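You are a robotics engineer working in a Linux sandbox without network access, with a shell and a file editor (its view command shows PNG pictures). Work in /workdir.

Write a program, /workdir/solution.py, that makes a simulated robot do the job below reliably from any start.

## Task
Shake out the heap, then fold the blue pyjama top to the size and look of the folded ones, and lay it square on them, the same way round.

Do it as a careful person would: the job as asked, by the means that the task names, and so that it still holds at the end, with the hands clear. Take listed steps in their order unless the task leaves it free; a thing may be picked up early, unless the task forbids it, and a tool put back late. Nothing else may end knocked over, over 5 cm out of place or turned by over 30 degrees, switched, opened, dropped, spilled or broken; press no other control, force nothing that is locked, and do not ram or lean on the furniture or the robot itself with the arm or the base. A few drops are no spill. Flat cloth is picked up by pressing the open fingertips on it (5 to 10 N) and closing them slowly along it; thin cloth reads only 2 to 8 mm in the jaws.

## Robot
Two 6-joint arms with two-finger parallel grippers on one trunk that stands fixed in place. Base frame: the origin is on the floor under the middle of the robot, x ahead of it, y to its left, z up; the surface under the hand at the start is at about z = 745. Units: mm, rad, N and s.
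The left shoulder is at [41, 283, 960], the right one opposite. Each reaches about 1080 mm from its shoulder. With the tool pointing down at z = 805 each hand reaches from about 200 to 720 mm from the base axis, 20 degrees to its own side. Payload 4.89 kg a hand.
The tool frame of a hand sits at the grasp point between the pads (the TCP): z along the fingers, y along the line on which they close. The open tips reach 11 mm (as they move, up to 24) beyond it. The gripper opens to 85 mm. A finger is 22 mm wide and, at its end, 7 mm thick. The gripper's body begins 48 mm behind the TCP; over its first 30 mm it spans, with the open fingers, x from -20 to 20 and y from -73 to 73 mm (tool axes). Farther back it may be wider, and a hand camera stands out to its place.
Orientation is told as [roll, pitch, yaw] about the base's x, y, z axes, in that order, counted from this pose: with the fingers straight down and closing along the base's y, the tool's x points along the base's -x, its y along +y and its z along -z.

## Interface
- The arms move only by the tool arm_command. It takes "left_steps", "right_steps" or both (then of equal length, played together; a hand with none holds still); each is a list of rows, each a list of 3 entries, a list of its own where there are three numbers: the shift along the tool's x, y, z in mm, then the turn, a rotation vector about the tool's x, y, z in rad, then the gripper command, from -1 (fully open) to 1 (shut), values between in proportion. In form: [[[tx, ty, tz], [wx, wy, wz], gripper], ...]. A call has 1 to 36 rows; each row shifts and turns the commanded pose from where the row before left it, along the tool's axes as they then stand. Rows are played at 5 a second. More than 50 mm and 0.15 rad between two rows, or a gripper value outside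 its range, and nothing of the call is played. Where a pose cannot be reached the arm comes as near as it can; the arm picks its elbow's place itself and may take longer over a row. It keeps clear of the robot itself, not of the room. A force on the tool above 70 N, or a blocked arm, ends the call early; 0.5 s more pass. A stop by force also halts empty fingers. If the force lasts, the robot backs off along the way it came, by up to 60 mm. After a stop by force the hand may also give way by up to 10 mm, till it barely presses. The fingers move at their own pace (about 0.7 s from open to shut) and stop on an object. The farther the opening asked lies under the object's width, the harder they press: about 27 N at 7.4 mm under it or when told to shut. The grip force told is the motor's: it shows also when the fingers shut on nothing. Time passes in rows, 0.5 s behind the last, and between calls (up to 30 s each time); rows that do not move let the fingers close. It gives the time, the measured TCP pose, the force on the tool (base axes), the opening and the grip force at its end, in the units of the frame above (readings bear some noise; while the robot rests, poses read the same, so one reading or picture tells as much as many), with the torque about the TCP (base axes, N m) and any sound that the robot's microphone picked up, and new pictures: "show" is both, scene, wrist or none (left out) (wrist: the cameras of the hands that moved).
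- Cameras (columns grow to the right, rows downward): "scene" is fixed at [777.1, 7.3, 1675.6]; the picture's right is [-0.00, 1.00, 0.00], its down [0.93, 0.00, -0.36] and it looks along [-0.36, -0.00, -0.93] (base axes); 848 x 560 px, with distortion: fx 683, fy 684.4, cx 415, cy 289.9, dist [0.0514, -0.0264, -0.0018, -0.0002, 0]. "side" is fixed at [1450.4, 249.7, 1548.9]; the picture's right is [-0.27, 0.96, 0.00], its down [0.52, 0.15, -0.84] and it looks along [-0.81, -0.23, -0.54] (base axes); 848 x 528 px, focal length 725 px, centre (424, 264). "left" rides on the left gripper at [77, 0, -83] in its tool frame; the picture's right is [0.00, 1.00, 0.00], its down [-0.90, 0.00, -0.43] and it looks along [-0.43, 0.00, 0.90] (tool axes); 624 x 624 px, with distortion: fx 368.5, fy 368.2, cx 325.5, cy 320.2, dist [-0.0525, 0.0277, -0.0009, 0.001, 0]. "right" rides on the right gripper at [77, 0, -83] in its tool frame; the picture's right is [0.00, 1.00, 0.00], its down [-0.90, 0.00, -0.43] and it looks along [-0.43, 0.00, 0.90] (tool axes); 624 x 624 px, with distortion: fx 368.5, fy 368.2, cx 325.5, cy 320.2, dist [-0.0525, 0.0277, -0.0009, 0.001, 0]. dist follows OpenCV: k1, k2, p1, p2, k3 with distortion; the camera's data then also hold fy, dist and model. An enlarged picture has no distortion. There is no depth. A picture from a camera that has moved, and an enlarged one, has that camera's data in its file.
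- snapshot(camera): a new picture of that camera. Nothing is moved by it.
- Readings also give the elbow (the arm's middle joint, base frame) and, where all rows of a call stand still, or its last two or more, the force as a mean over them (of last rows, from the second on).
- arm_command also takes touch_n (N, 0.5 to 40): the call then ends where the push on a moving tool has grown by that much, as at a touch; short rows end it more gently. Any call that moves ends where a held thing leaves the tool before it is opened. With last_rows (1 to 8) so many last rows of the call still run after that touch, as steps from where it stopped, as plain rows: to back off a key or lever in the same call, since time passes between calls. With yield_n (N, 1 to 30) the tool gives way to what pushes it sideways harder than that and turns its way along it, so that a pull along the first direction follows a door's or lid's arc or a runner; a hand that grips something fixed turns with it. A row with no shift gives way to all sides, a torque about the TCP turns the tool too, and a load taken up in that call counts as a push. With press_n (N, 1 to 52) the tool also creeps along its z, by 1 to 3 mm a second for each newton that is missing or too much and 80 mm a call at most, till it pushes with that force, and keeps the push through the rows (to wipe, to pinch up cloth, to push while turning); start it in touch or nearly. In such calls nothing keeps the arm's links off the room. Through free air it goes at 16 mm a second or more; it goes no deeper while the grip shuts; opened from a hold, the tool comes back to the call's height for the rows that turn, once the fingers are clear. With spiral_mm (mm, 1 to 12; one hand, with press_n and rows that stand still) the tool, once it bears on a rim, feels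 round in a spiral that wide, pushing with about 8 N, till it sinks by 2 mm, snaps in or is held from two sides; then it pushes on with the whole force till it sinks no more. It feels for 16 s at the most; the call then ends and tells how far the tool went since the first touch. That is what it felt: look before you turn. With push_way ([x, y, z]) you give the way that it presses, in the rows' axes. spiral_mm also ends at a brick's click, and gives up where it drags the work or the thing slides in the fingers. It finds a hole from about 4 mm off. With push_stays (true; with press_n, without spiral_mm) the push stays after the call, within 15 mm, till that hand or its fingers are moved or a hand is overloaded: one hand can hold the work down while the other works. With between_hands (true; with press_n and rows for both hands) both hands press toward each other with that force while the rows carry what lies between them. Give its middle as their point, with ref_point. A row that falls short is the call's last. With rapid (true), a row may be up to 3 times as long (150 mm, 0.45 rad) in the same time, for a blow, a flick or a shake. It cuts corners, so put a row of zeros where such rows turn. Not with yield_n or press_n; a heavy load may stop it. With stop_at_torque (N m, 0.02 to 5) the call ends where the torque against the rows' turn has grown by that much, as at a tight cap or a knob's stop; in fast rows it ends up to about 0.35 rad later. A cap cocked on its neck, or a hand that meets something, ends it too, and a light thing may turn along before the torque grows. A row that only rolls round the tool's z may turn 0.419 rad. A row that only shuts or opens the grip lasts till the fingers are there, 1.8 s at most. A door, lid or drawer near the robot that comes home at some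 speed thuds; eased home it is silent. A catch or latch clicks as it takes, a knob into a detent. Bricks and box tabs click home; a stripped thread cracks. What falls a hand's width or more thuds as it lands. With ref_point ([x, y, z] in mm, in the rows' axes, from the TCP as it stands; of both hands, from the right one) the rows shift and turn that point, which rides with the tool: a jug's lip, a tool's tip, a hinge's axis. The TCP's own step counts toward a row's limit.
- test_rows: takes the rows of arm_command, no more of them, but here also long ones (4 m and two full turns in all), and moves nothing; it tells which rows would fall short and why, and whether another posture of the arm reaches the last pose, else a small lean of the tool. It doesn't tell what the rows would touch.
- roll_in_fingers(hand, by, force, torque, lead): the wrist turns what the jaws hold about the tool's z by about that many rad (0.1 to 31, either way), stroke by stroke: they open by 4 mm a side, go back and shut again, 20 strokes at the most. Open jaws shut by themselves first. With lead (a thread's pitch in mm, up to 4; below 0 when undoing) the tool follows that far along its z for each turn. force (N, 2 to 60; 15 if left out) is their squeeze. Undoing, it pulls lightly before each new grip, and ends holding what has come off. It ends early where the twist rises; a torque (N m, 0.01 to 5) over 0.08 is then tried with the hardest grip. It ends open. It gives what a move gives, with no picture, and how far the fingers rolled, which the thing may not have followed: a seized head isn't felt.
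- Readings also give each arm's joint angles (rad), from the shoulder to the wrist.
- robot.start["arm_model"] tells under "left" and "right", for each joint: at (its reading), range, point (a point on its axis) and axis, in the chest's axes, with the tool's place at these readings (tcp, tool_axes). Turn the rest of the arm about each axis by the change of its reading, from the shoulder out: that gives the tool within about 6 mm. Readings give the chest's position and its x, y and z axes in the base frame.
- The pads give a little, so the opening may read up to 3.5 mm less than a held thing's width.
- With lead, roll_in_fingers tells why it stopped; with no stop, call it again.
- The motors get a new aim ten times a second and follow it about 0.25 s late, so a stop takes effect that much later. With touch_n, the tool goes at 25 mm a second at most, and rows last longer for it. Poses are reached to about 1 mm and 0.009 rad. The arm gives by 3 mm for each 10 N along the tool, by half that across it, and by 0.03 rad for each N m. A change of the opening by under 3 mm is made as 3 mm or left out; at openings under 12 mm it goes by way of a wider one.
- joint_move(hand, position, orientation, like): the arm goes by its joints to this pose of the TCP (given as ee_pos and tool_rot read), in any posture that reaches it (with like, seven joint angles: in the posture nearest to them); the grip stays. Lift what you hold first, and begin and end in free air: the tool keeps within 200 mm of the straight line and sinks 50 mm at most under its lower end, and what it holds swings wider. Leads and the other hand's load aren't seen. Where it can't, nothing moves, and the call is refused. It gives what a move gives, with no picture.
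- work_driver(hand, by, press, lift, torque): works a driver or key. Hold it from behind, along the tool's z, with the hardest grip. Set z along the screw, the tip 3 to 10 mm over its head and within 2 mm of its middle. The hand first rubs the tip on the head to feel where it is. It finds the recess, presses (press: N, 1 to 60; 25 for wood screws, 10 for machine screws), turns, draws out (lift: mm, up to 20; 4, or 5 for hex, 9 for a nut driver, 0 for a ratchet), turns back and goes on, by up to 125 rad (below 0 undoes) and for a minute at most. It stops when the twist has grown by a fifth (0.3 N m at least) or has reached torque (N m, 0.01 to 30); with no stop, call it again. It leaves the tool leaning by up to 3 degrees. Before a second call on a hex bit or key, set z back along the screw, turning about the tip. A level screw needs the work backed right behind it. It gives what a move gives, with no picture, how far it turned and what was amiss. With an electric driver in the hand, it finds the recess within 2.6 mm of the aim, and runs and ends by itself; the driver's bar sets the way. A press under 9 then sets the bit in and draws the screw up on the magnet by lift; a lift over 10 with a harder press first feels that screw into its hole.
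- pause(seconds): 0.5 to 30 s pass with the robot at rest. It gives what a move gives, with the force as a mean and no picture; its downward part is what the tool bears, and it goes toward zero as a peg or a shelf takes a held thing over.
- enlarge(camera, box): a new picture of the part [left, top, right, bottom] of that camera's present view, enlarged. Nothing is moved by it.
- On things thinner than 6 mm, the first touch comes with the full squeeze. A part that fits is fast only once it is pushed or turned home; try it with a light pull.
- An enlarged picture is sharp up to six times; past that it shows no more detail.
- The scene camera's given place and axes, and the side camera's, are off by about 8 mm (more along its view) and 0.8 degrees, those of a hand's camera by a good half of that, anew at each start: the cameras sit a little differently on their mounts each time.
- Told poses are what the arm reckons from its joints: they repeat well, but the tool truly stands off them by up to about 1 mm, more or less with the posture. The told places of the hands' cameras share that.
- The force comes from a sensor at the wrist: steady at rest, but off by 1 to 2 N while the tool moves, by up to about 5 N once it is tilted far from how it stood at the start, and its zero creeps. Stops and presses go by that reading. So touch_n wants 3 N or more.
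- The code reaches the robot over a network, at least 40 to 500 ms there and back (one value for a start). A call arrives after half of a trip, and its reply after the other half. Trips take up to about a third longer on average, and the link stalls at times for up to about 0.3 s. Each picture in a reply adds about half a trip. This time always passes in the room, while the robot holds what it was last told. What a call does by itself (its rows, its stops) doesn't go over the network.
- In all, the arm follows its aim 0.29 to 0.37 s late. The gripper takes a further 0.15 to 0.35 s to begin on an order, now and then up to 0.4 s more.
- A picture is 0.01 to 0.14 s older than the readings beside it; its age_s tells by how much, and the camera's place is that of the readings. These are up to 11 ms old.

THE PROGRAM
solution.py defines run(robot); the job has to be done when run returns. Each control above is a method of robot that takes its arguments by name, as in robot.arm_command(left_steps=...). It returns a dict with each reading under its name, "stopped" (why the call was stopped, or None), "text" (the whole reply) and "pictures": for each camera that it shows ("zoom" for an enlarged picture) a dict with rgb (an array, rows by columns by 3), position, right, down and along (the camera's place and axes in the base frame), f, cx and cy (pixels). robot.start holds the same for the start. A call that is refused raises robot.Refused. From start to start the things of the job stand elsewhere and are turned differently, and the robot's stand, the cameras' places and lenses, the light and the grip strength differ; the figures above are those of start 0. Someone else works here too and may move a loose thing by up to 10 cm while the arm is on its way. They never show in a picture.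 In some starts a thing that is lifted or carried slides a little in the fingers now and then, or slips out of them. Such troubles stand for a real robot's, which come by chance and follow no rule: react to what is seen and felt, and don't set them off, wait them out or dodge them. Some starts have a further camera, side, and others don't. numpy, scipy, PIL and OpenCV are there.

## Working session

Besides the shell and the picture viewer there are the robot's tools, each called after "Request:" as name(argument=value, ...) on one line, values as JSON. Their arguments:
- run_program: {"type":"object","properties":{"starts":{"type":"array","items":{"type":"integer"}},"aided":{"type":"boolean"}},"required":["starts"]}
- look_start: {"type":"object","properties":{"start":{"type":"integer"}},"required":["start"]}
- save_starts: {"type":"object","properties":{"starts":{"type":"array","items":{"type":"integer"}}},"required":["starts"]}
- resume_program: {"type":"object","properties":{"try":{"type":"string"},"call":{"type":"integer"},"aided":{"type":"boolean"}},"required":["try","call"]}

Start 0 reads:
time_s: 0.0
left_ee_pos: [515.5, 219.8, 1122.1]
left_tool_rot: [0.0, 0.0, 0.0]
left_ft_force: [0.0, 0.0, 0.0]
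left_wrist_torque: [0.0, 0.0, 0.0]
left_grip_width: 85.2
left_finger_force: 0.0
left_joint angles: [0.141, -0.028, 0.0, 1.653, 1.623, 1.571, 0.143]
left_elbow: [46.9, 415.0, 1384.9]
right_ee_pos: [572.0, -206.6, 1097.5]
right_tool_rot: [0.002, 0.002, 0.0]
right_ft_force: [0.0, 0.0, 0.0]
right_wrist_torque: [0.0, 0.0, 0.0]
right_grip_width: 85.2
right_finger_force: 0.1
right_joint angles: [0.15, 0.115, 0.0, 1.566, 1.679, 1.569, 0.15]
right_elbow: [107.0, -405.8, 1382.0]
chest position: [0.2, -0.1, 960.1]
chest axes: [[1.0, 0.0, 0.0], [0.0, 1.0, 0.0], [0.0, 0.0, 1.0]]
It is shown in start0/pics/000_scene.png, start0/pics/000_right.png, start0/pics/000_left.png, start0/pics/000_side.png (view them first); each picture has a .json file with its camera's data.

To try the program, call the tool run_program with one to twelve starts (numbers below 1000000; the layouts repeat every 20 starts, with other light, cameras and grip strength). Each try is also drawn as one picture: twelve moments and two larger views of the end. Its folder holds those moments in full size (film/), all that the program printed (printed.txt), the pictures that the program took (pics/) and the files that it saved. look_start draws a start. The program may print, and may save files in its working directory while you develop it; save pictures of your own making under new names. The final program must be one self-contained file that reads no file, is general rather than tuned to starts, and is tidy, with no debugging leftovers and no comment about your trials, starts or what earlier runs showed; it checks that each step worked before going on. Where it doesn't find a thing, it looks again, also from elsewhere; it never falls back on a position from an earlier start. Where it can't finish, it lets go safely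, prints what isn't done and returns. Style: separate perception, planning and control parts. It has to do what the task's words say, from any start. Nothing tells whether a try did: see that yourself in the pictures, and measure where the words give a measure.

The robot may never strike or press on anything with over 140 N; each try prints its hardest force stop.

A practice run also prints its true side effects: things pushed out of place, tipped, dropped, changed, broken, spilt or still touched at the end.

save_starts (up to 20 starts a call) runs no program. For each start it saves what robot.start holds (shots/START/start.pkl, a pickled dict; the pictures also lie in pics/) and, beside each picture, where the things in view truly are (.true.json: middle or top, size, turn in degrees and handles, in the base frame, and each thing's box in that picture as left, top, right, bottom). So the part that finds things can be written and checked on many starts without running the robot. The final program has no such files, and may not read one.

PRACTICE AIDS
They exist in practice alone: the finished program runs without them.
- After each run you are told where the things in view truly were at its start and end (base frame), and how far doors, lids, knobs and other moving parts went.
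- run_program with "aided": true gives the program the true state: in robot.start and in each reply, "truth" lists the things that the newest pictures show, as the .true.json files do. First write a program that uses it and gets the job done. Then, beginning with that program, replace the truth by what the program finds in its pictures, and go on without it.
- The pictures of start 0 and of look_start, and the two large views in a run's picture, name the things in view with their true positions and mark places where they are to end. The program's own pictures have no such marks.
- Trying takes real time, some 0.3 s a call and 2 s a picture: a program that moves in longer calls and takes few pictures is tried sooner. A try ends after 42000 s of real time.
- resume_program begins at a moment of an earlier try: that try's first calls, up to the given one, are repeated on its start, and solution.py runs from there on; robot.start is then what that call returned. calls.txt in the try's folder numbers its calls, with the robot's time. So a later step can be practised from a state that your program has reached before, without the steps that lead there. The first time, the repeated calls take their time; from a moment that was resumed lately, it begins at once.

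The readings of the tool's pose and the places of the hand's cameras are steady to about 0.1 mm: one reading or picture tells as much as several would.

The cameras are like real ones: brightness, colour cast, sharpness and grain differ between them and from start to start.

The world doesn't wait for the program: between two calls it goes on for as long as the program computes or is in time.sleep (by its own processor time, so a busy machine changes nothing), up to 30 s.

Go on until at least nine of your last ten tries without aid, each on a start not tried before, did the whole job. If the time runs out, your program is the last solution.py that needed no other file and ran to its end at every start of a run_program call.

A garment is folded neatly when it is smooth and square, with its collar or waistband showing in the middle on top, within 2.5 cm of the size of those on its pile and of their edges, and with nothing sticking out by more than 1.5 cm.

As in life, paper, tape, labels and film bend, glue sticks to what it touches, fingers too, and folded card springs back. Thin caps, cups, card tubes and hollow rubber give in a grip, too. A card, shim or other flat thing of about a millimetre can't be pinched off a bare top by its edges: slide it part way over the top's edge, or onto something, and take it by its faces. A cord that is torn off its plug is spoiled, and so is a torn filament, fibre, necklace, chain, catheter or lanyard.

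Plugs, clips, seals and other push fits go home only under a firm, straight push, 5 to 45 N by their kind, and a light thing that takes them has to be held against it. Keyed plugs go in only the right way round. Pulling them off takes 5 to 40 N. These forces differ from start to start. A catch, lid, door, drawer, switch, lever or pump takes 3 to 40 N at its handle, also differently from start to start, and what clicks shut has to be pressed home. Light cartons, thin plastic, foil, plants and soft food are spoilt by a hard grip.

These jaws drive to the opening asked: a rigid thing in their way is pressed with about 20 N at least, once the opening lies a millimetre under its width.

```bash
cd /workdir; ls -laR . | head -50; nproc; free -g; python3 -c "import cv2, numpy, scipy; print(cv2.__version__, numpy.__version__, scipy.__version__)"; python3 --version; pip list 2>/dev/null | head -50
```

```text
.:
total 16
drwxr-xr-x  4 agent agent 4096 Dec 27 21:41 .
drwxr-xr-x 22 root  root  4096 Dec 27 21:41 ..
drwxr-xr-x  2 agent agent 4096 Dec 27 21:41 pics
drwxr-xr-x  3 agent agent 4096 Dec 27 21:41 start0

./pics:
total 8
drwxr-xr-x 2 agent agent 4096 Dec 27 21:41 .
drwxr-xr-x 4 agent agent 4096 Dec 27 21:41 ..

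./start0:
total 12
drwxr-xr-x 3 agent agent 4096 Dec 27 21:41 .
drwxr-xr-x 4 agent agent 4096 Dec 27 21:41 ..
drwxr-xr-x 2 agent agent 4096 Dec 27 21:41 pics

./start0/pics:
total 2000
drwxr-xr-x 2 agent agent   4096 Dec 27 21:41 .
drwxr-xr-x 3 agent agent   4096 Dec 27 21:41 ..
-rw-r--r-- 1 agent agent    271 Jan  1  1970 000_left.json
-rw-r--r-- 1 agent agent 445482 Jan  1  1970 000_left.png
-rw-r--r-- 1 agent agent    272 Jan  1  1970 000_right.json
-rw-r--r-- 1 agent agent 443506 Jan  1  1970 000_right.png
-rw-r--r-- 1 agent agent    271 Jan  1  1970 000_scene.json
-rw-r--r-- 1 agent agent 531092 Jan  1  1970 000_scene.png
-rw-r--r-- 1 agent agent    196 Jan  1  1970 000_side.json
-rw-r--r-- 1 agent agent 595294 Jan  1  1970 000_side.png
2
               total        used        free      shared  buff/cache   available
Mem:               3           0           3           0           0           3
Swap:              0           0           0
4.12.0 2.3.5 1.16.1
Python 3.13.15
```

View /workdir/start0/pics/000_scene.png

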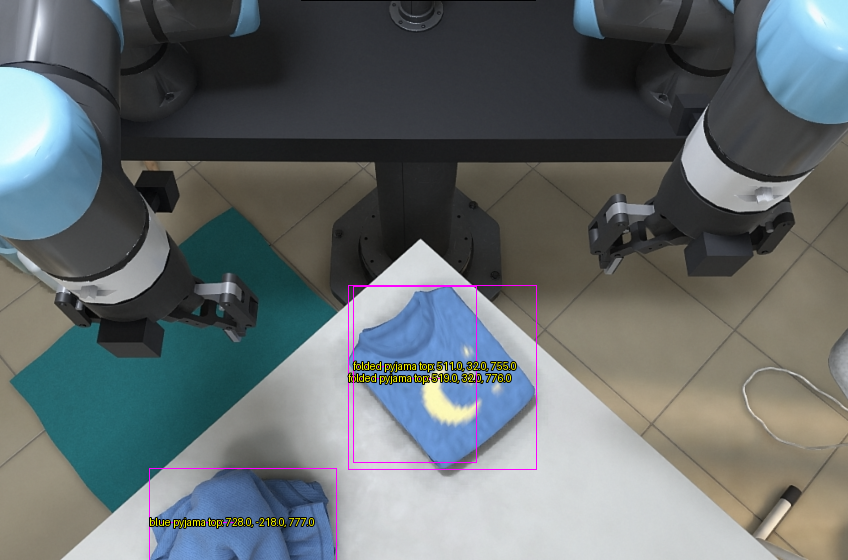

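View /workdir/start0/pics/000_side.png

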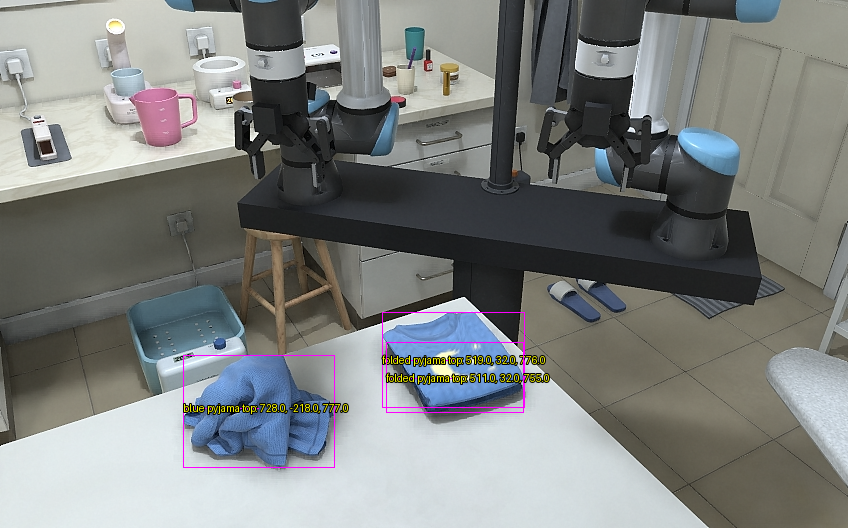

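View /workdir/start0/pics/000_left.png

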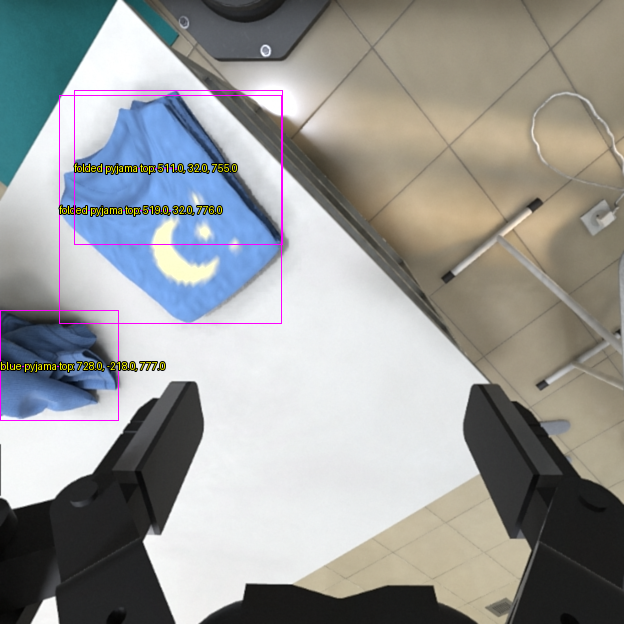

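View /workdir/start0/pics/000_right.png

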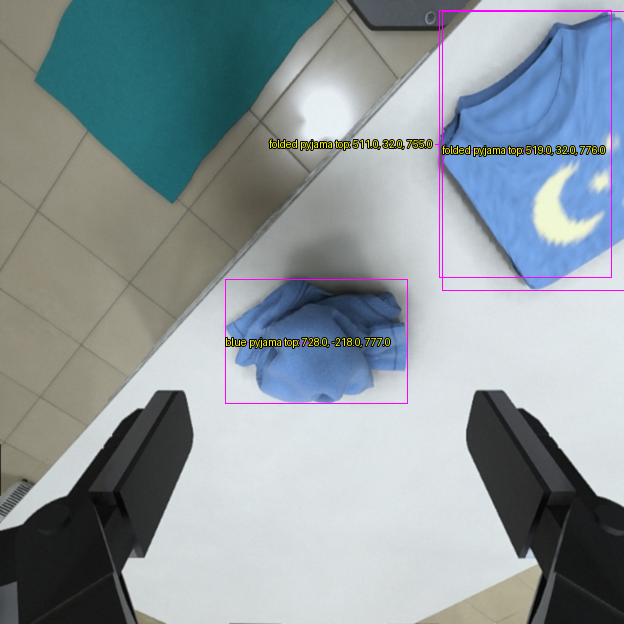

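Request:
save_starts(starts=[0,1,2,3,4,5,6,7,8,9,10,11,12,13,14,15,16,17,18,19])

```text
shots/0: start.pkl, pics/000_scene.true.json, pics/000_right.true.json, pics/000_left.true.json, pics/000_side.true.json
shots/1: start.pkl, pics/000_scene.true.json, pics/000_right.true.json, pics/000_left.true.json, pics/000_side.true.json
shots/2: start.pkl, pics/000_scene.true.json, pics/000_right.true.json, pics/000_left.true.json, pics/000_side.true.json
shots/3: start.pkl, pics/000_scene.true.json, pics/000_right.true.json, pics/000_left.true.json, pics/000_side.true.json
shots/4: start.pkl, pics/000_scene.true.json, pics/000_right.true.json, pics/000_left.true.json, pics/000_side.true.json
shots/5: start.pkl, pics/000_scene.true.json, pics/000_right.true.json, pics/000_left.true.json, pics/000_side.true.json
shots/6: start.pkl, pics/000_scene.true.json, pics/000_right.true.json, pics/000_left.true.json, pics/000_side.true.json
shots/7: start.pkl, pics/000_scene.true.json, pics/000_right.true.json, pics/000_left.true.json, pics/000_side.true.json
shots/8: start.pkl, pics/000_scene.true.json, pics/000_right.true.json, pics/000_left.true.json, pics/000_side.true.json
shots/9: start.pkl, pics/000_scene.true.json, pics/000_right.true.json, pics/000_left.true.json, pics/000_side.true.json
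shots/10: start.pkl, pics/000_scene.true.json, pics/000_right.true.json, pics/000_left.true.json, pics/000_side.true.json
shots/11: start.pkl, pics/000_scene.true.json, pics/000_right.true.json, pics/000_left.true.json, pics/000_side.true.json
shots/12: start.pkl, pics/000_scene.true.json, pics/000_right.true.json, pics/000_left.true.json, pics/000_side.true.json
shots/13: start.pkl, pics/000_scene.true.json, pics/000_right.true.json, pics/000_left.true.json, pics/000_side.true.json
shots/14: start.pkl, pics/000_scene.true.json, pics/000_right.true.json, pics/000_left.true.json, pics/000_side.true.json
shots/15: start.pkl, pics/000_scene.true.json, pics/000_right.true.json, pics/000_left.true.json, pics/000_side.true.json
shots/16: start.pkl, pics/000_scene.true.json, pics/000_right.true.json, pics/000_left.true.json, pics/000_side.true.json
shots/17: start.pkl, pics/000_scene.true.json, pics/000_right.true.json, pics/000_left.true.json, pics/000_side.true.json
shots/18: start.pkl, pics/000_scene.true.json, pics/000_right.true.json, pics/000_left.true.json, pics/000_side.true.json
shots/19: start.pkl, pics/000_scene.true.json, pics/000_right.true.json, pics/000_left.true.json, pics/000_side.true.json
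```

```bash
cd /workdir; cat start0/pics/*.json; ls shots shots/0 shots/0/pics; cat shots/0/pics/*scene.true.json
```

```text
{"position": [440.6, 219.0, 1204.1], "right": [-0.0002, 1.0, 0.0003], "down": [0.9025, 0.0001, 0.4307], "along": [0.4307, 0.0003, -0.9025], "f": 368.5, "cx": 325.5, "cy": 320.2, "fy": 368.2, "dist": [-0.0525, 0.0277, -0.0009, 0.001, 0], "model": "radial", "age_s": 0.014}{"position": [495.3, -206.5, 1180.1], "right": [0.0008, 1.0, 0.0009], "down": [0.9027, -0.0011, 0.4303], "along": [0.4303, 0.0005, -0.9027], "f": 368.5, "cx": 325.5, "cy": 320.2, "fy": 368.2, "dist": [-0.0525, 0.0277, -0.0009, 0.001, 0], "model": "radial", "age_s": 0.047}{"position": [777.1, 7.3, 1675.6], "right": [-0.0006, 1.0, 0.0], "down": [0.9329, 0.0006, -0.3602], "along": [-0.3602, -0.0002, -0.9329], "f": 683.0, "cx": 415.0, "cy": 289.9, "fy": 684.4, "dist": [0.0514, -0.0264, -0.0018, -0.0002, 0], "model": "radial", "age_s": 0.018}{"position": [1450.4, 249.7, 1548.9], "right": [-0.2735, 0.9619, 0.0], "down": [0.516, 0.1467, -0.8439], "along": [-0.8117, -0.2308, -0.5365], "f": 725.3, "cx": 424.0, "cy": 264.0, "age_s": 0.039}shots:
0
1
10
11
12
13
14
15
16
17
18
19
2
3
4
5
6
7
8
9

shots/0:
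pics
start.pkl

shots/0/pics:
000_left.json
000_left.png
000_left.true.json
000_right.json
000_right.png
000_right.true.json
000_scene.json
000_scene.png
000_scene.true.json
000_side.json
000_side.png
000_side.true.json
{"time_s": 0.0, "things": [{"name": "blue pyjama top", "centre": [728.0, -218.0, 777.0], "corners": [[800.0, -292.0, 756.0], [774.0, -102.0, 757.0], [665.0, -126.0, 751.0], [711.0, -338.0, 749.0]], "top_z": 853.0, "own_corners": [[799.0, -268.0, 747.0], [731.0, -227.0, 746.0], [764.0, -114.0, 746.0], [716.0, -311.0, 746.0]], "lies_open": 0.2, "neck": [684.0, -135.0, 747.0], "box": [149, 468, 336, 580]}, {"name": "folded pyjama top", "centre": [519.0, 32.0, 776.0], "size": [189.0, 229.0, 21.0], "yaw": 129.0, "tilt": 0, "foot_top_z": [766.0, 786.0], "box": [348, 285, 536, 469]}, {"name": "folded pyjama top", "centre": [511.0, 32.0, 755.0], "size": [189.0, 229.0, 21.0], "yaw": 126.0, "tilt": 0, "foot_top_z": [745.0, 766.0], "box": [353, 286, 476, 462]}]}
```

```bash
cd /workdir; mkdir -p dev; cat > dev/mont.py <<'E'
import sys, cv2, numpy as np
def mont(files, out, cols=4, w=480):
    ims=[]
    for f in files:
        im=cv2.imread(f)
        if im is None: continue
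        im=cv2.resize(im,(w,int(im.shape[0]*w/im.shape[1])),interpolation=cv2.INTER_AREA)
        cv2.putText(im,f[-28:],(4,14),0,0.45,(0,0,255),1)
        ims.append(im)
    h=max(i.shape[0] for i in ims)
    ims=[np.pad(i,((0,h-i.shape[0]),(0,0),(0,0))) for i in ims]
    while len(ims)%cols: ims.append(np.zeros_like(ims[0]))
    cv2.imwrite(out,np.vstack([np.hstack(ims[i:i+cols]) for i in range(0,len(ims),cols)]))
if __name__=='__main__':
    mont(sys.argv[4:],sys.argv[1],int(sys.argv[2]),int(sys.argv[3]))
E
python3 dev/mont.py /tmp/a.jpg 4 480 $(for i in $(seq 0 19); do echo shots/$i/pics/000_scene.png; done)
python3 dev/mont.py /tmp/b.jpg 4 480 $(for i in $(seq 0 19); do echo shots/$i/pics/000_side.png; done)
python3 - <<'E'
import json,pickle
for i in range(20):
    s=pickle.load(open(f'shots/{i}/start.pkl','rb'))
    t={}
    print(i, s['left_ee_pos'], s['right_ee_pos'], s['pictures']['scene']['position'], s['pictures']['scene']['f'], s['pictures'].get('side',{}).get('position'))
    for th in json.load(open(f'shots/{i}/pics/000_side.true.json'))['things']:
        print('    ',th['name'],th['centre'],th.get('size'),th.get('yaw'),th.get('foot_top_z'),th.get('top_z'),th.get('lies_open'))
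print(s.keys()); print(s['text']); print(s['arm_model'])
E
```

```text
0 [515.5, 219.8, 1122.1] [572.0, -206.6, 1097.5] [ 777.1    7.3 1675.6] 683.0 [1450.4  249.7 1548.9]
     blue pyjama top [728.0, -218.0, 777.0] None None None 853.0 0.2
     folded pyjama top [519.0, 32.0, 776.0] [189.0, 229.0, 21.0] 129.0 [766.0, 786.0] None None
     folded pyjama top [511.0, 32.0, 755.0] [189.0, 229.0, 21.0] 126.0 [745.0, 766.0] None None
1 [527.9, 188.6, 1119.8] [688.2, -344.4, 1040.3] [ 342.9   30.5 1679.1] 613.1 [1140.5  260.5 1377.1]
     blue pyjama top [743.0, -206.0, 777.0] None None None 853.0 0.21
     folded pyjama top [581.0, -45.0, 776.0] [189.0, 229.0, 21.0] 123.0 [766.0, 786.0] None None
     folded pyjama top [573.0, -43.0, 755.0] [189.0, 229.0, 21.0] 120.0 [745.0, 766.0] None None
2 [627.2, 300.1, 1041.4] [631.4, -302.7, 1106.3] [ 371.1 -162.8 1681.7] 762.8 [1163.7  -19.3 1519.5]
     blue pyjama top [743.0, -206.0, 777.0] None None None 853.0 0.21
     folded pyjama top [544.0, 21.0, 776.0] [189.0, 229.0, 21.0] 143.0 [766.0, 786.0] None None
     folded pyjama top [536.0, 20.0, 755.0] [189.0, 229.0, 21.0] 140.0 [745.0, 766.0] None None
3 [525.0, 195.8, 1111.8] [533.1, -173.8, 1054.2] [ 327.   134.8 1639.9] 762.9 [1119.4  281.2 1337. ]
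     blue pyjama top [727.0, -224.0, 777.0] None None None 855.0 0.2
     folded pyjama top [594.0, -14.0, 776.0] [189.0, 229.0, 21.0] 147.0 [766.0, 786.0] None None
     folded pyjama top [586.0, -16.0, 755.0] [189.0, 229.0, 21.0] 144.0 [745.0, 766.0] None None
4 [648.3, 269.9, 1024.8] [515.8, -313.2, 1049.7] [ 426.1   24.9 1721.7] 521.0 [1038.2  366.  1459.9]
     blue pyjama top [707.0, -241.0, 777.0] None None None 853.0 0.21
     folded pyjama top [544.0, -78.0, 776.0] [189.0, 229.0, 21.0] 132.0 [766.0, 786.0] None None
     folded pyjama top [535.0, -78.0, 755.0] [189.0, 229.0, 21.0] 129.0 [745.0, 766.0] None None
5 [531.5, 176.7, 1095.2] [612.6, -261.7, 1081.4] [ 803.2 -104.8 1670.5] 609.7 [1550.9 -454.2 2042.7]
     blue pyjama top [779.0, -236.0, 777.0] None None None 855.0 0.19
     folded pyjama top [597.0, -40.0, 776.0] [189.0, 229.0, 21.0] 135.0 [766.0, 786.0] None None
     folded pyjama top [589.0, -40.0, 755.0] [189.0, 229.0, 21.0] 132.0 [745.0, 766.0] None None
6 [531.3, 178.6, 1066.6] [533.6, -172.0, 1123.1] [ 704.1  -22.3 1684.3] 762.9 [1143.6 -334.2 1320.7]
     blue pyjama top [743.0, -206.0, 777.0] None None None 853.0 0.21
     folded pyjama top [559.0, 8.0, 776.0] [189.0, 229.0, 21.0] 125.0 [766.0, 786.0] None None
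     folded pyjama top [550.0, 9.0, 755.0] [189.0, 229.0, 21.0] 122.0 [745.0, 766.0] None None
7 [532.0, 176.4, 1103.3] [567.2, -193.3, 1020.8] [ 500.5   84.3 1685.1] 762.9 [1444.7  234.5 1537.4]
     blue pyjama top [728.0, -218.0, 777.0] None None None 853.0 0.2
     folded pyjama top [566.0, 38.0, 776.0] [189.0, 229.0, 21.0] 147.0 [766.0, 786.0] None None
     folded pyjama top [558.0, 36.0, 755.0] [189.0, 229.0, 21.0] 145.0 [745.0, 766.0] None None
8 [586.8, 104.9, 1060.3] [555.6, -306.9, 1033.9] [ 518.6 -139.4 1699.7] 669.0 [1093.1 -347.  1424.4]
     blue pyjama top [728.0, -289.0, 777.0] None None None 853.0 0.2
     folded pyjama top [565.0, -16.0, 776.0] [189.0, 229.0, 21.0] 142.0 [766.0, 786.0] None None
     folded pyjama top [557.0, -18.0, 755.0] [189.0, 229.0, 21.0] 139.0 [745.0, 766.0] None None
9 [573.2, 289.5, 1108.0] [655.7, -237.9, 1056.4] [ 753.8   95.7 1706.7] 762.9 [1223.8 -273.2 1851. ]
     blue pyjama top [727.0, -224.0, 777.0] None None None 855.0 0.2
     folded pyjama top [505.0, 20.0, 776.0] [189.0, 229.0, 21.0] 134.0 [766.0, 786.0] None None
     folded pyjama top [497.0, 20.0, 755.0] [189.0, 229.0, 21.0] 131.0 [745.0, 766.0] None None
10 [534.6, 168.4, 1116.7] [519.6, -373.5, 1031.1] [ 410.6  -33.  1702. ] 762.9 [ 955.4 -312.2 1520.1]
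     blue pyjama top [672.0, -277.0, 777.0] None None None 853.0 0.21
     folded pyjama top [438.0, -58.0, 776.0] [189.0, 229.0, 21.0] 134.0 [766.0, 786.0] None None
     folded pyjama top [430.0, -59.0, 755.0] [189.0, 229.0, 21.0] 131.0 [745.0, 766.0] None None
11 [566.4, 202.3, 1067.8] [660.2, -295.0, 1020.6] [ 417.3   13.3 1708.8] 762.9 [1171.5 -229.3 1386.8]
     blue pyjama top [708.0, -236.0, 777.0] None None None 855.0 0.19
     folded pyjama top [559.0, -13.0, 776.0] [189.0, 229.0, 21.0] 153.0 [766.0, 786.0] None None
     folded pyjama top [551.0, -16.0, 755.0] [189.0, 229.0, 21.0] 150.0 [745.0, 766.0] None None
12 [543.9, 136.7, 1078.0] [623.3, -249.5, 1105.8] [ 487.6 -149.6 1686.3] 762.9 [1081.2  -50.4 1512.7]
     blue pyjama top [778.0, -241.0, 777.0] None None None 853.0 0.21
     folded pyjama top [589.0, -11.0, 776.0] [189.0, 229.0, 21.0] 141.0 [766.0, 786.0] None None
     folded pyjama top [581.0, -12.0, 755.0] [189.0, 229.0, 21.0] 138.0 [745.0, 766.0] None None
13 [607.9, 136.2, 1087.3] [541.9, -459.0, 1065.1] [ 360.6  -83.6 1726.4] 710.6 [1059.5 -169.9 1549.1]
     blue pyjama top [707.0, -312.0, 777.0] None None None 853.0 0.21
     folded pyjama top [536.0, -104.0, 776.0] [189.0, 229.0, 21.0] 140.0 [766.0, 786.0] None None
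     folded pyjama top [528.0, -106.0, 755.0] [189.0, 229.0, 21.0] 138.0 [745.0, 766.0] None None
14 [575.3, 270.9, 1098.3] [552.9, -228.7, 1076.2] [ 671.7   99.8 1712. ] 762.9 [1231.3  -28.6 1388.1]
     blue pyjama top [743.0, -206.0, 777.0] None None None 853.0 0.21
     folded pyjama top [526.0, 32.0, 776.0] [189.0, 229.0, 21.0] 142.0 [766.0, 786.0] None None
     folded pyjama top [518.0, 31.0, 755.0] [189.0, 229.0, 21.0] 139.0 [745.0, 766.0] None None
15 [620.4, 203.9, 1042.8] [605.2, -306.2, 1115.4] [ 350.8  -47.2 1684.8] 627.8 [ 978.6  221.3 1565.4]
     blue pyjama top [728.0, -218.0, 777.0] None None None 853.0 0.2
     folded pyjama top [572.0, -19.0, 776.0] [189.0, 229.0, 21.0] 135.0 [766.0, 786.0] None None
     folded pyjama top [564.0, -19.0, 755.0] [189.0, 229.0, 21.0] 132.0 [745.0, 766.0] None None
16 [631.6, 239.3, 1116.6] [494.9, -263.3, 1085.7] [8.588e+02 4.000e-01 1.694e+03] 687.5 [ 930.  -582.5 1442.9]
     blue pyjama top [778.0, -242.0, 777.0] None None None 853.0 0.21
     folded pyjama top [607.0, -49.0, 776.0] [189.0, 229.0, 21.0] 125.0 [766.0, 786.0] None None
     folded pyjama top [599.0, -48.0, 755.0] [189.0, 229.0, 21.0] 122.0 [745.0, 766.0] None None
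17 [636.2, 206.7, 1039.6] [603.8, -260.2, 1045.5] [ 578.  -150.9 1710.1] 762.9 [1126.7  203.4 1465.9]
     blue pyjama top [743.0, -200.0, 777.0] None None None 855.0 0.19
     folded pyjama top [558.0, 26.0, 776.0] [189.0, 229.0, 21.0] 113.0 [766.0, 786.0] None None
     folded pyjama top [551.0, 29.0, 755.0] [189.0, 229.0, 21.0] 111.0 [745.0, 766.0] None None
18 [529.5, 183.9, 1099.2] [513.8, -341.3, 1014.7] [ 824.6 -160.5 1711.5] 620.1 [ 881.1 -720.8 1403. ]
     blue pyjama top [814.0, -271.0, 777.0] None None None 855.0 0.19
     folded pyjama top [597.0, -28.0, 776.0] [189.0, 229.0, 21.0] 142.0 [766.0, 786.0] None None
     folded pyjama top [589.0, -30.0, 755.0] [189.0, 229.0, 21.0] 139.0 [745.0, 766.0] None None
19 [639.6, 204.2, 1066.1] [586.5, -412.5, 1085.7] [ 316.   -71.3 1738.1] 534.2 [1064.8 -342.  1538.7]
     blue pyjama top [657.0, -294.0, 777.0] None None None 855.0 0.2
     folded pyjama top [504.0, -80.0, 776.0] [189.0, 229.0, 21.0] 156.0 [766.0, 786.0] None None
     folded pyjama top [497.0, -83.0, 755.0] [189.0, 229.0, 21.0] 153.0 [745.0, 766.0] None None
dict_keys(['stopped', 'text', 'time_s', 'left_ee_pos', 'left_tool_rot', 'left_ft_force', 'left_wrist_torque', 'left_grip_width', 'left_finger_force', 'left_joint angles', 'left_elbow', 'right_ee_pos', 'right_tool_rot', 'right_ft_force', 'right_wrist_torque', 'right_grip_width', 'right_finger_force', 'right_joint angles', 'right_elbow', 'chest position', 'chest axes', 'pictures', 'arm_model'])
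time_s: 0.0
left_ee_pos: [639.6, 204.2, 1066.1]
left_tool_rot: [0.0, -0.002, 0.002]
left_ft_force: [0.0, 0.0, 0.0]
left_wrist_torque: [0.0, 0.0, 0.0]
left_grip_width: 85.1
left_finger_force: 0.0
left_joint angles: [0.138, 0.278, 0.0, 1.449, 1.728, 1.571, 0.14]
left_elbow: [174.1, 397.0, 1368.9]
right_ee_pos: [586.5, -412.5, 1085.7]
right_tool_rot: [0.0, -0.002, 0.0]
right_ft_force: [0.0, 0.0, 0.0]
right_wrist_torque: [0.0, 0.0, 0.0]
right_grip_width: 85.1
right_finger_force: 0.0
right_joint angles: [-0.244, 0.049, 0.0, 1.667, 1.717, 1.571, -0.244]
right_elbow: [81.8, -418.2, 1384.1]
chest position: [0.1, 0.1, 959.9]
chest axes: [[1.0, 0.0002, 0.0], [-0.0002, 1.0, 0.0], [0.0, 0.0, 1.0]]
{'left': {'at': [0.13823, 0.27698, 0.0, 1.44932, 1.72735, 1.57097, 0.13893], 'range': [[-2.96706, 2.96706], [-1.65806, 1.95477], [0.0, 0.0], [0.03491, 2.86234], [-1.15192, 4.76475], [-2.96706, 2.96706], [-3.05433, 3.05433]], 'point': [[60.0, 420.0, 0.0], [41.0, 283.3, 0.0], [41.0, 283.3, 0.0], [174.1, 397.1, 408.8], [557.7, 343.7, 348.1], [540.2, 217.9, 348.1], [639.4, 204.1, 248.2]], 'axis': [[0.0, 0.0, -1.0], [0.1378, 0.9905, 0.0], [0.0, 0.0, 0.0], [0.1378, 0.9905, 0.0], [-0.1378, -0.9905, 0.0], [0.9905, -0.1378, 0.0011], [-0.0012, 0.0, 1.0]], 'slides': [False, False, False, False, False, False, False], 'tcp': [639.5, 204.1, 106.2], 'tool_axes': [[-1.0, -0.0008, -0.0012], [-0.0008, 1.0, 0.0], [0.0012, 0.0, -1.0]]}, 'right': {'at': [-0.24365, 0.04939, 0.0, 1.66696, 1.7174, 1.57045, -0.24382], 'range': [[-2.96706, 2.96706], [-1.65806, 1.95477], [0.0, 0.0], [0.03491, 2.86234], [-1.15192, 4.76475], [-2.96706, 2.96706], [-3.05433, 3.05433]], 'point': [[60.0, -420.0, 0.0], [93.3, -286.1, 0.0], [93.3, -286.1, 0.0], [82.1, -418.3, 424.5], [458.5, -511.8, 367.6], [489.1, -388.6, 367.6], [586.2, -412.7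, 267.7]], 'axis': [[0.0, 0.0, 1.0], [0.2412, 0.9705, 0.0], [0.0, 0.0, 0.0], [0.2412, 0.9705, 0.0], [-0.2412, -0.9705, 0.0], [-0.9705, 0.2412, -0.001], [0.0011, 0.0002, -1.0]], 'slides': [False, False, False, False, False, False, False], 'tcp': [586.4, -412.6, 125.7], 'tool_axes': [[-1.0, -0.0002, -0.0011], [-0.0002, 1.0, 0.0002], [0.0011, 0.0002, -1.0]]}}
```

View /tmp/a.jpg

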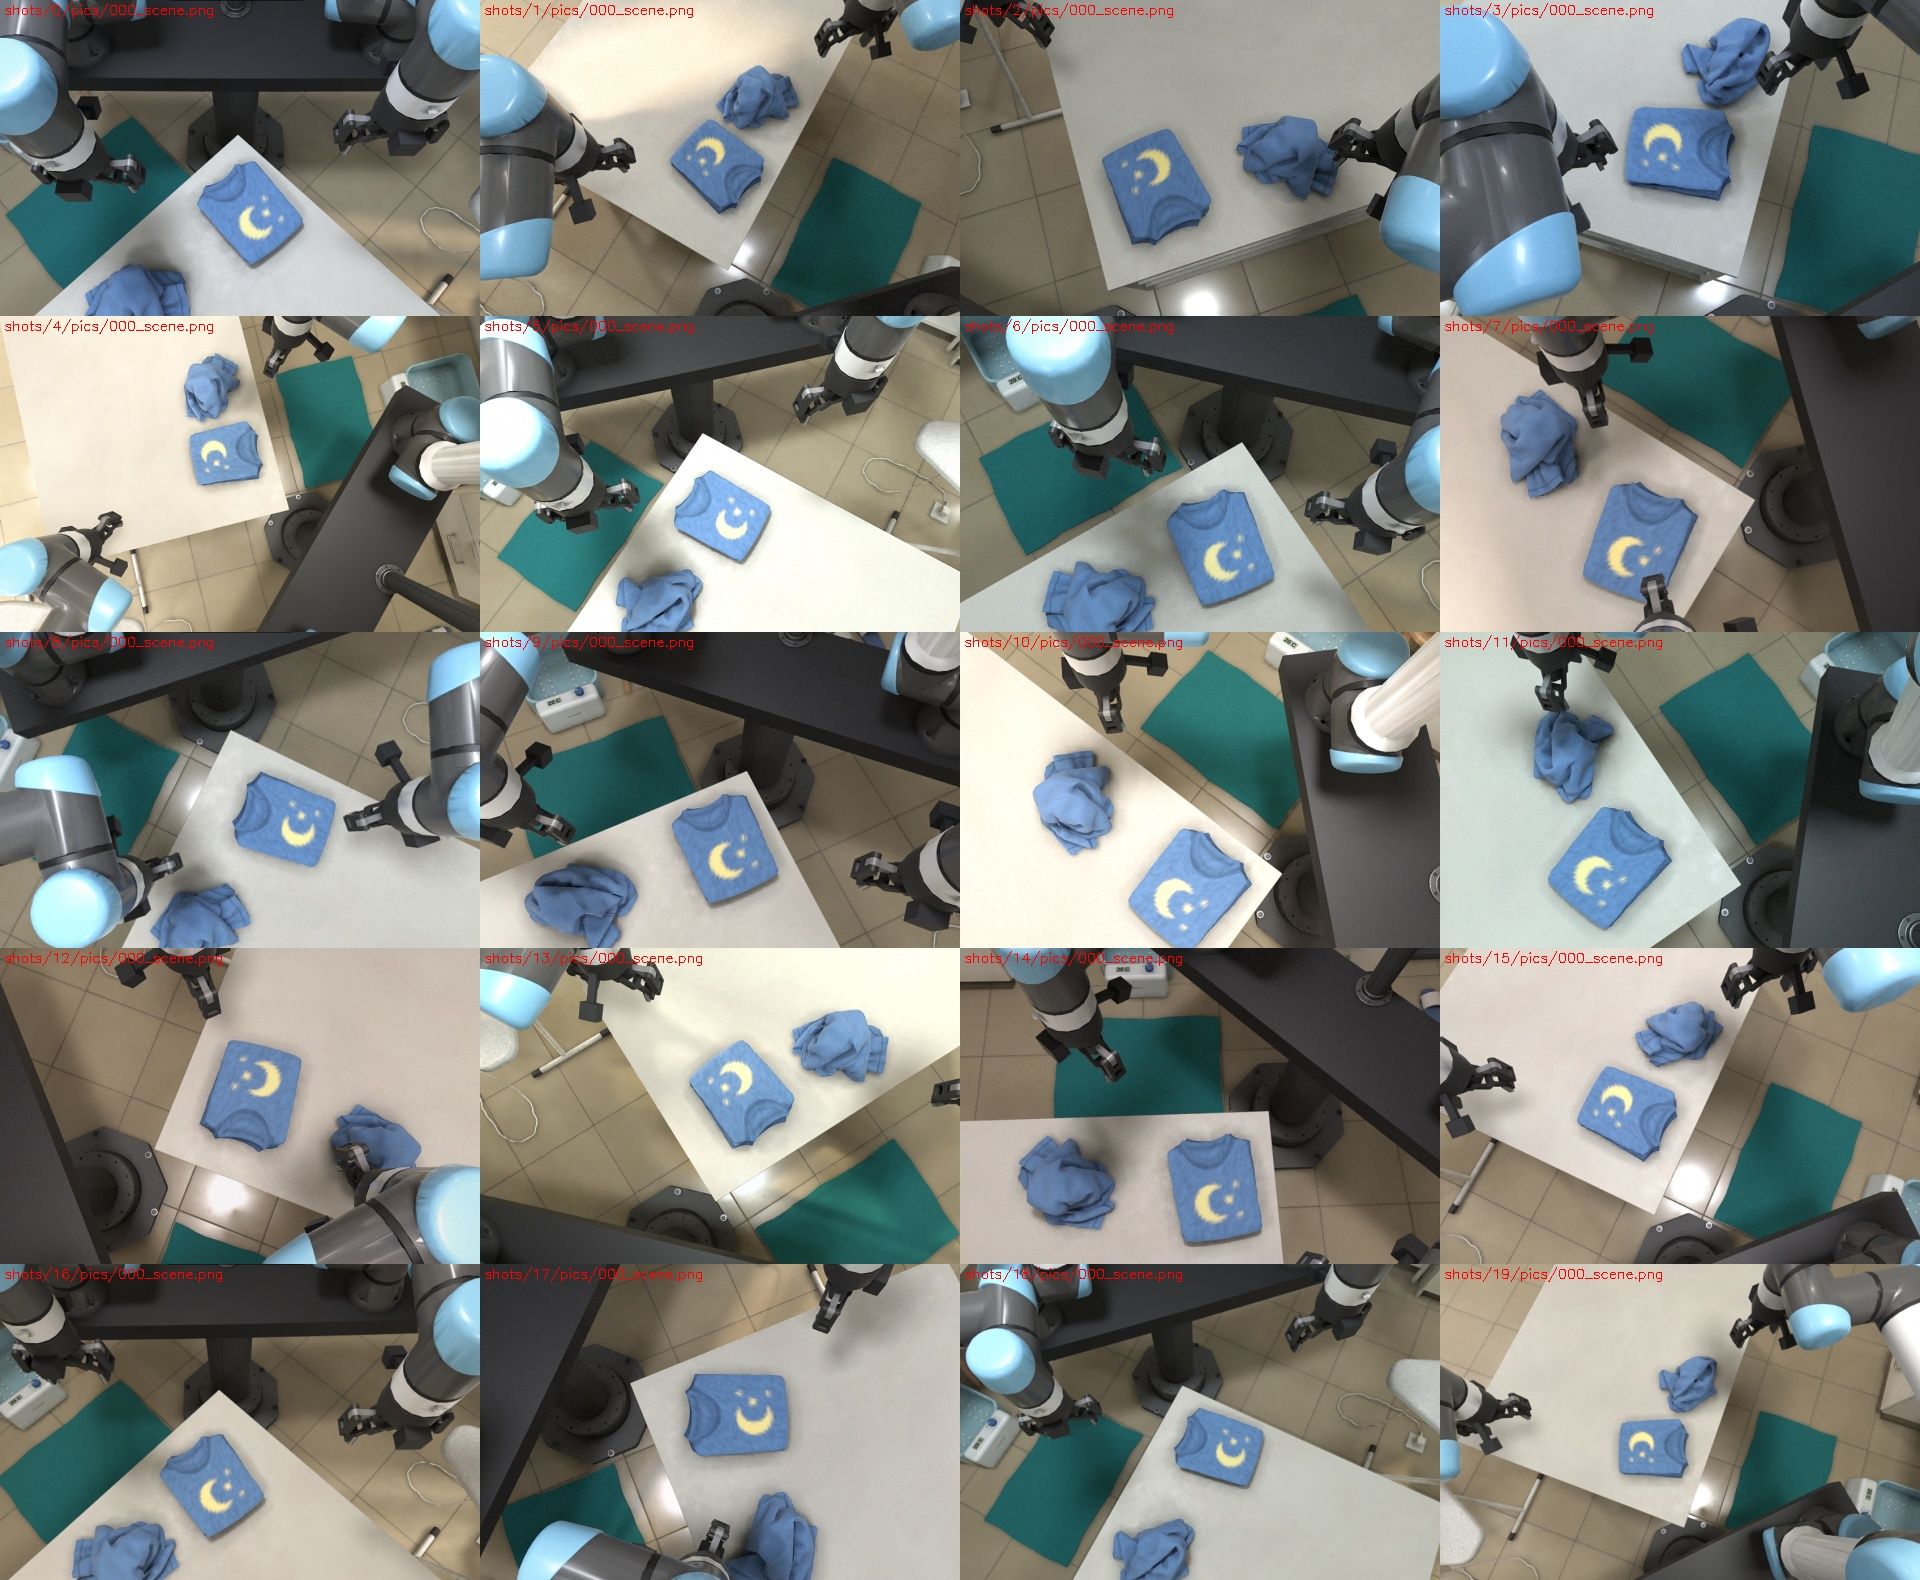

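View /tmp/b.jpg

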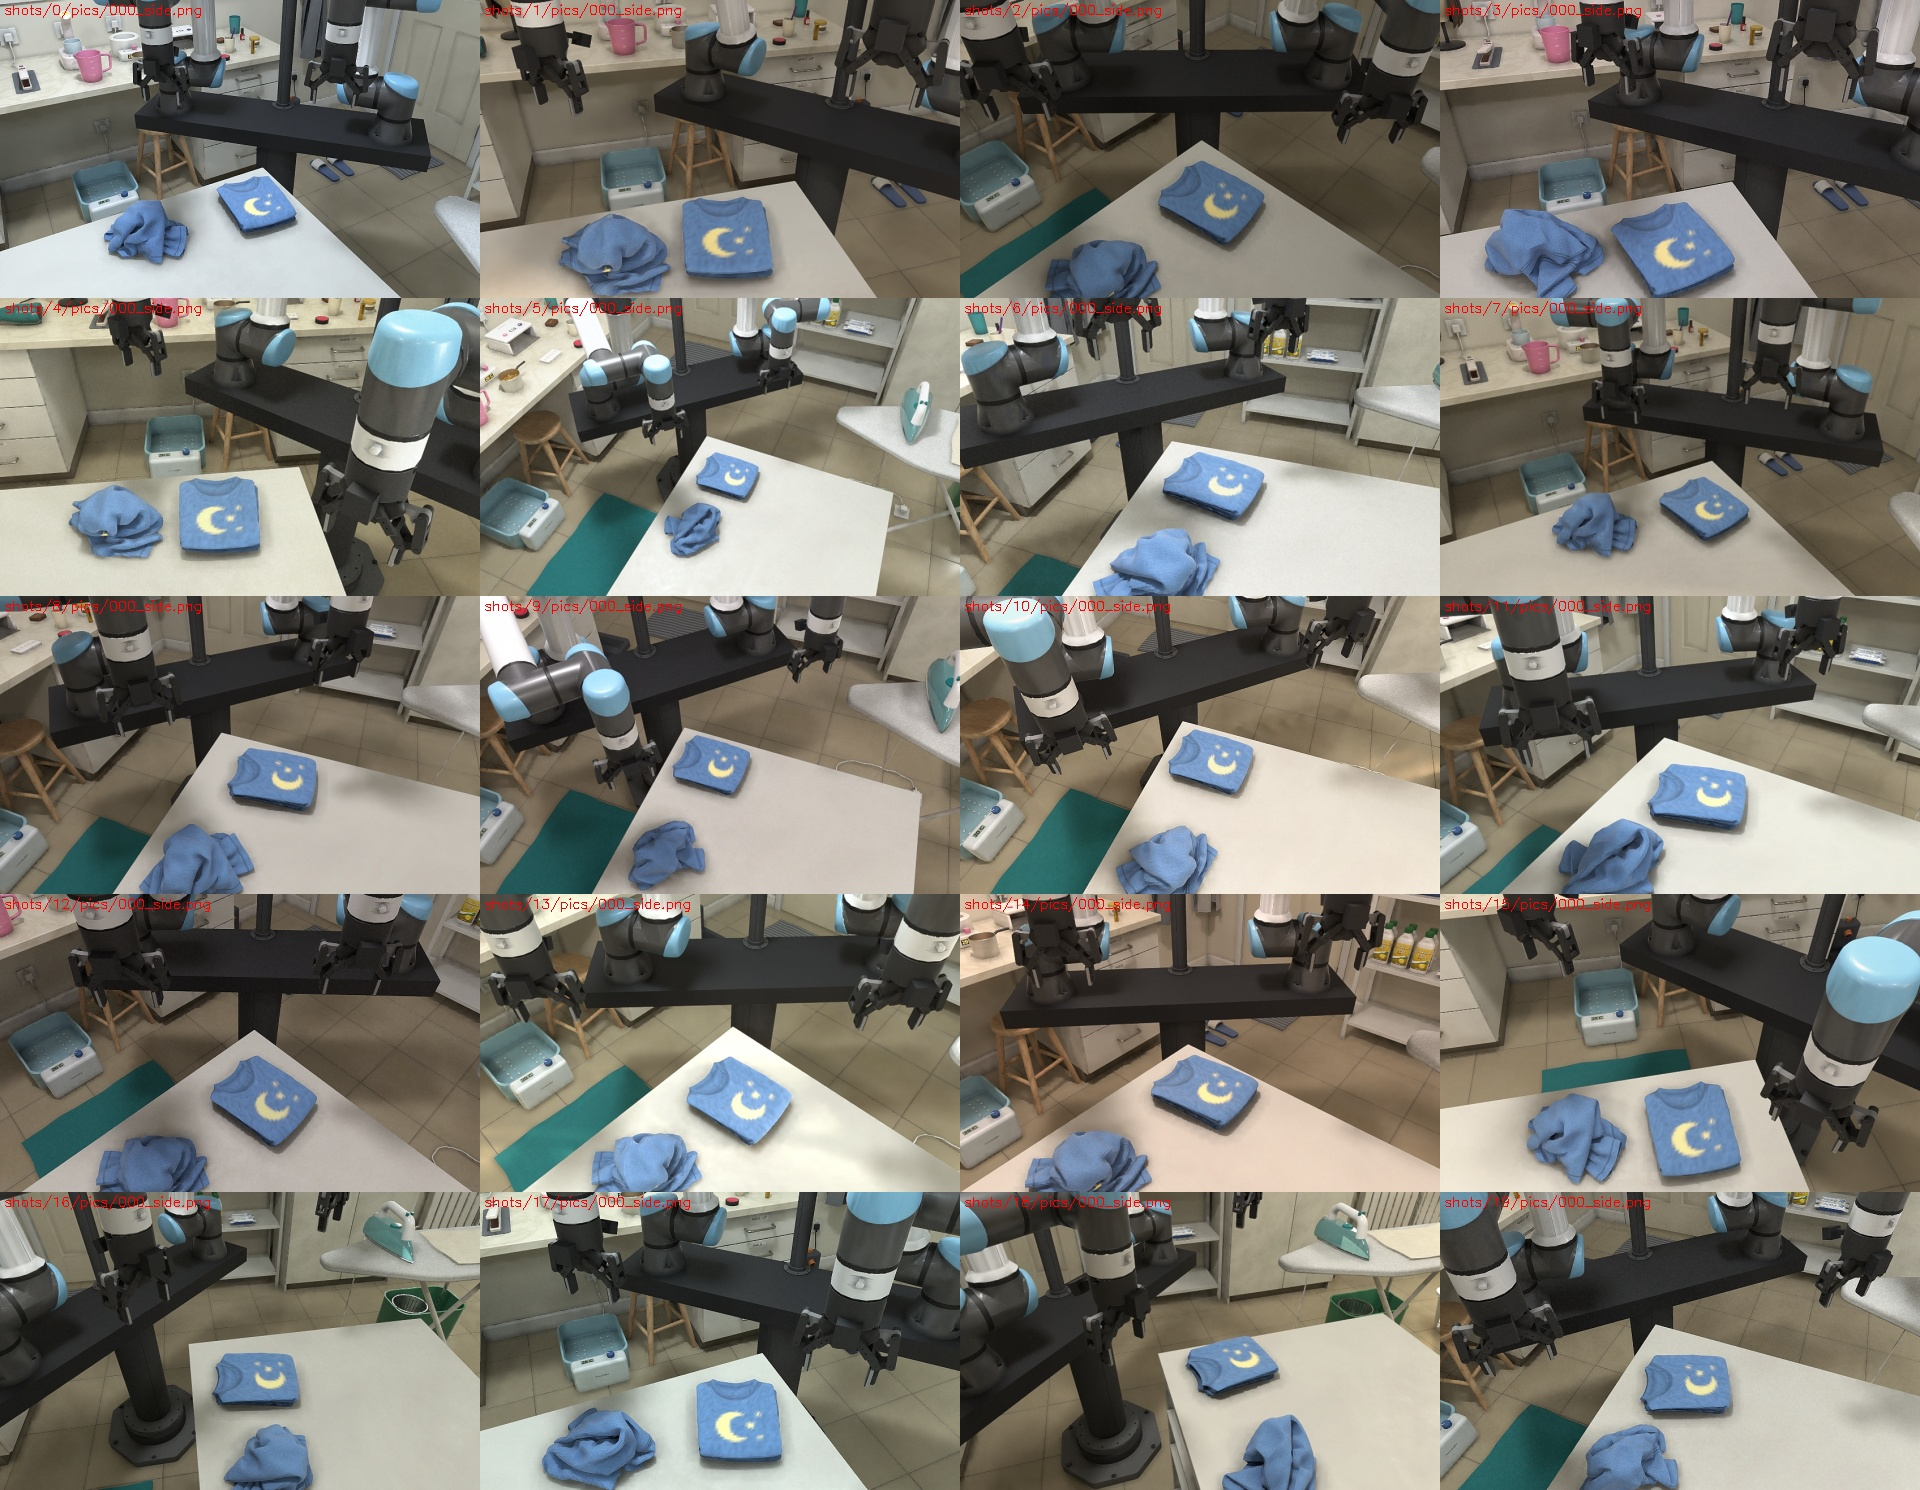

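```bash
cd /workdir; cat > dev/geo.py <<'E'
import numpy as np, cv2, pickle, json
def project(pic,P):
    P=np.asarray(P,float); d=P-np.asarray(pic['position'])
    z=d@np.asarray(pic['along']); zz=np.maximum(z,1e-3)
    x=d@np.asarray(pic['right'])/zz; y=d@np.asarray(pic['down'])/zz
    r2=x*x+y*y
    ok=(z>1)&(r2<2.0)
    if pic.get('dist') is not None:
        k1,k2,p1,p2,k3=pic['dist']; g=1+k1*r2+k2*r2**2+k3*r2**3
        x,y=x*g+2*p1*x*y+p2*(r2+2*x*x), y*g+p1*(r2+2*y*y)+2*p2*x*y
    u=pic['cx']+pic['f']*x; v=pic['cy']+pic.get('fy',pic['f'])*y
    return np.where(ok,u,-1e4),np.where(ok,v,-1e4)
def ortho(pic,z=745,x0=200,x1=1500,y0=-900,y1=800,s=2):
    X,Y=np.meshgrid(np.arange(x1,x0,-s),np.arange(y1,y0,-s),indexing='ij')
    u,v=project(pic,np.stack([X,Y,np.full(X.shape,z)],-1))
    return cv2.remap(np.asarray(pic['rgb']),u.astype('f4'),v.astype('f4'),cv2.INTER_LINEAR)
E
python3 - <<'E'
import sys; sys.path.insert(0,'dev')
from geo import *
out=[]
for i,c in [(5,'side'),(4,'scene'),(0,'left'),(0,'right')]:
    s=pickle.load(open(f'shots/{i}/start.pkl','rb'))
    o=ortho(s['pictures'][c])[...,::-1].copy()
    for x in range(200,1500,100): cv2.line(o,(0,(1500-x)//2),(850,(1500-x)//2),(0,255,255) if x%500==0 else (90,90,90),1)
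    for y in range(-900,800,100): cv2.line(o,((800-y)//2,0),((800-y)//2,650),(0,255,255) if y%500==0 else (90,90,90),1)
    for sy in (1,-1):
        for r in (925,1033): cv2.circle(o,((800-sy*420)//2,(1500-60)//2),r//2,(0,0,255),1)
    out.append(o)
print({k:(v if k!='rgb' else (v.shape,v.dtype)) for k,v in s['pictures']['left'].items()})
cv2.imwrite('/tmp/a.jpg',np.vstack([np.hstack(out[:2]),np.hstack(out[2:])]))
for i in range(20):
    t=json.load(open(f'shots/{i}/pics/000_side.true.json'))['things'][0]
    c=np.array(t['centre']); 
    print(i,[ (np.array(p)-c).astype(int).tolist() for p in t['own_corners']], (np.array(t['neck'])-c).astype(int).tolist())
E
```

```text
{'position': array([ 440.6,  219. , 1204.1]), 'right': array([-2.e-04,  1.e+00,  3.e-04]), 'down': array([9.025e-01, 1.000e-04, 4.307e-01]), 'along': array([ 4.307e-01,  3.000e-04, -9.025e-01]), 'f': 368.5, 'cx': 325.5, 'cy': 320.2, 'fy': 368.2, 'dist': array([-0.0525,  0.0277, -0.0009,  0.001 ,  0.    ]), 'model': 'radial', 'age_s': 0.014, 'rgb': ((624, 624, 3), dtype('uint8'))}
0 [[71, -50, -30], [3, -9, -31], [36, 104, -31], [-12, -93, -31]] [-44, 83, -30]
1 [[-71, 50, -30], [-3, 8, -31], [-36, -104, -31], [12, 92, -31]] [43, -83, -30]
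2 [[-71, 50, -30], [-3, 8, -31], [-36, -104, -31], [12, 93, -31]] [43, -83, -30]
3 [[-37, -24, -31], [-16, 25, -30], [72, 89, -31], [12, -65, -31]] [27, 23, 12]
4 [[-71, 49, -30], [-3, 8, -31], [-35, -104, -31], [12, 92, -31]] [44, -84, -30]
5 [[37, 24, -31], [16, -24, -30], [-72, -88, -31], [-12, 66, -31]] [-27, -23, 12]
6 [[-71, 50, -30], [-3, 8, -31], [-36, -104, -31], [12, 92, -31]] [43, -83, -30]
7 [[71, -50, -30], [3, -9, -31], [36, 104, -31], [-12, -93, -31]] [-44, 83, -30]
8 [[71, -49, -30], [3, -8, -31], [36, 104, -31], [-12, -92, -31]] [-44, 84, -30]
9 [[-37, -23, -31], [-16, 25, -30], [72, 89, -31], [12, -65, -31]] [27, 23, 12]
10 [[-71, 50, -30], [-3, 9, -31], [-36, -103, -31], [12, 93, -31]] [44, -83, -30]
11 [[37, 24, -31], [16, -24, -30], [-71, -88, -31], [-12, 66, -31]] [-27, -23, 12]
12 [[-71, 49, -30], [-3, 8, -31], [-36, -104, -31], [12, 92, -31]] [44, -84, -30]
13 [[-70, 50, -30], [-3, 8, -31], [-35, -104, -31], [12, 92, -31]] [44, -83, -30]
14 [[-71, 50, -30], [-3, 8, -31], [-36, -104, -31], [12, 92, -31]] [43, -83, -30]
15 [[71, -50, -30], [3, -8, -31], [36, 104, -31], [-12, -93, -31]] [-44, 83, -30]
16 [[-71, 50, -30], [-3, 9, -31], [-36, -103, -31], [12, 93, -31]] [44, -83, -30]
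17 [[38, 23, -31], [17, -25, -30], [-71, -89, -31], [-11, 65, -31]] [-26, -23, 12]
18 [[37, 24, -31], [16, -25, -30], [-71, -88, -31], [-12, 65, -31]] [-26, -23, 12]
19 [[-37, -24, -31], [-17, 24, -30], [71, 88, -31], [12, -66, -31]] [26, 23, 12]
```

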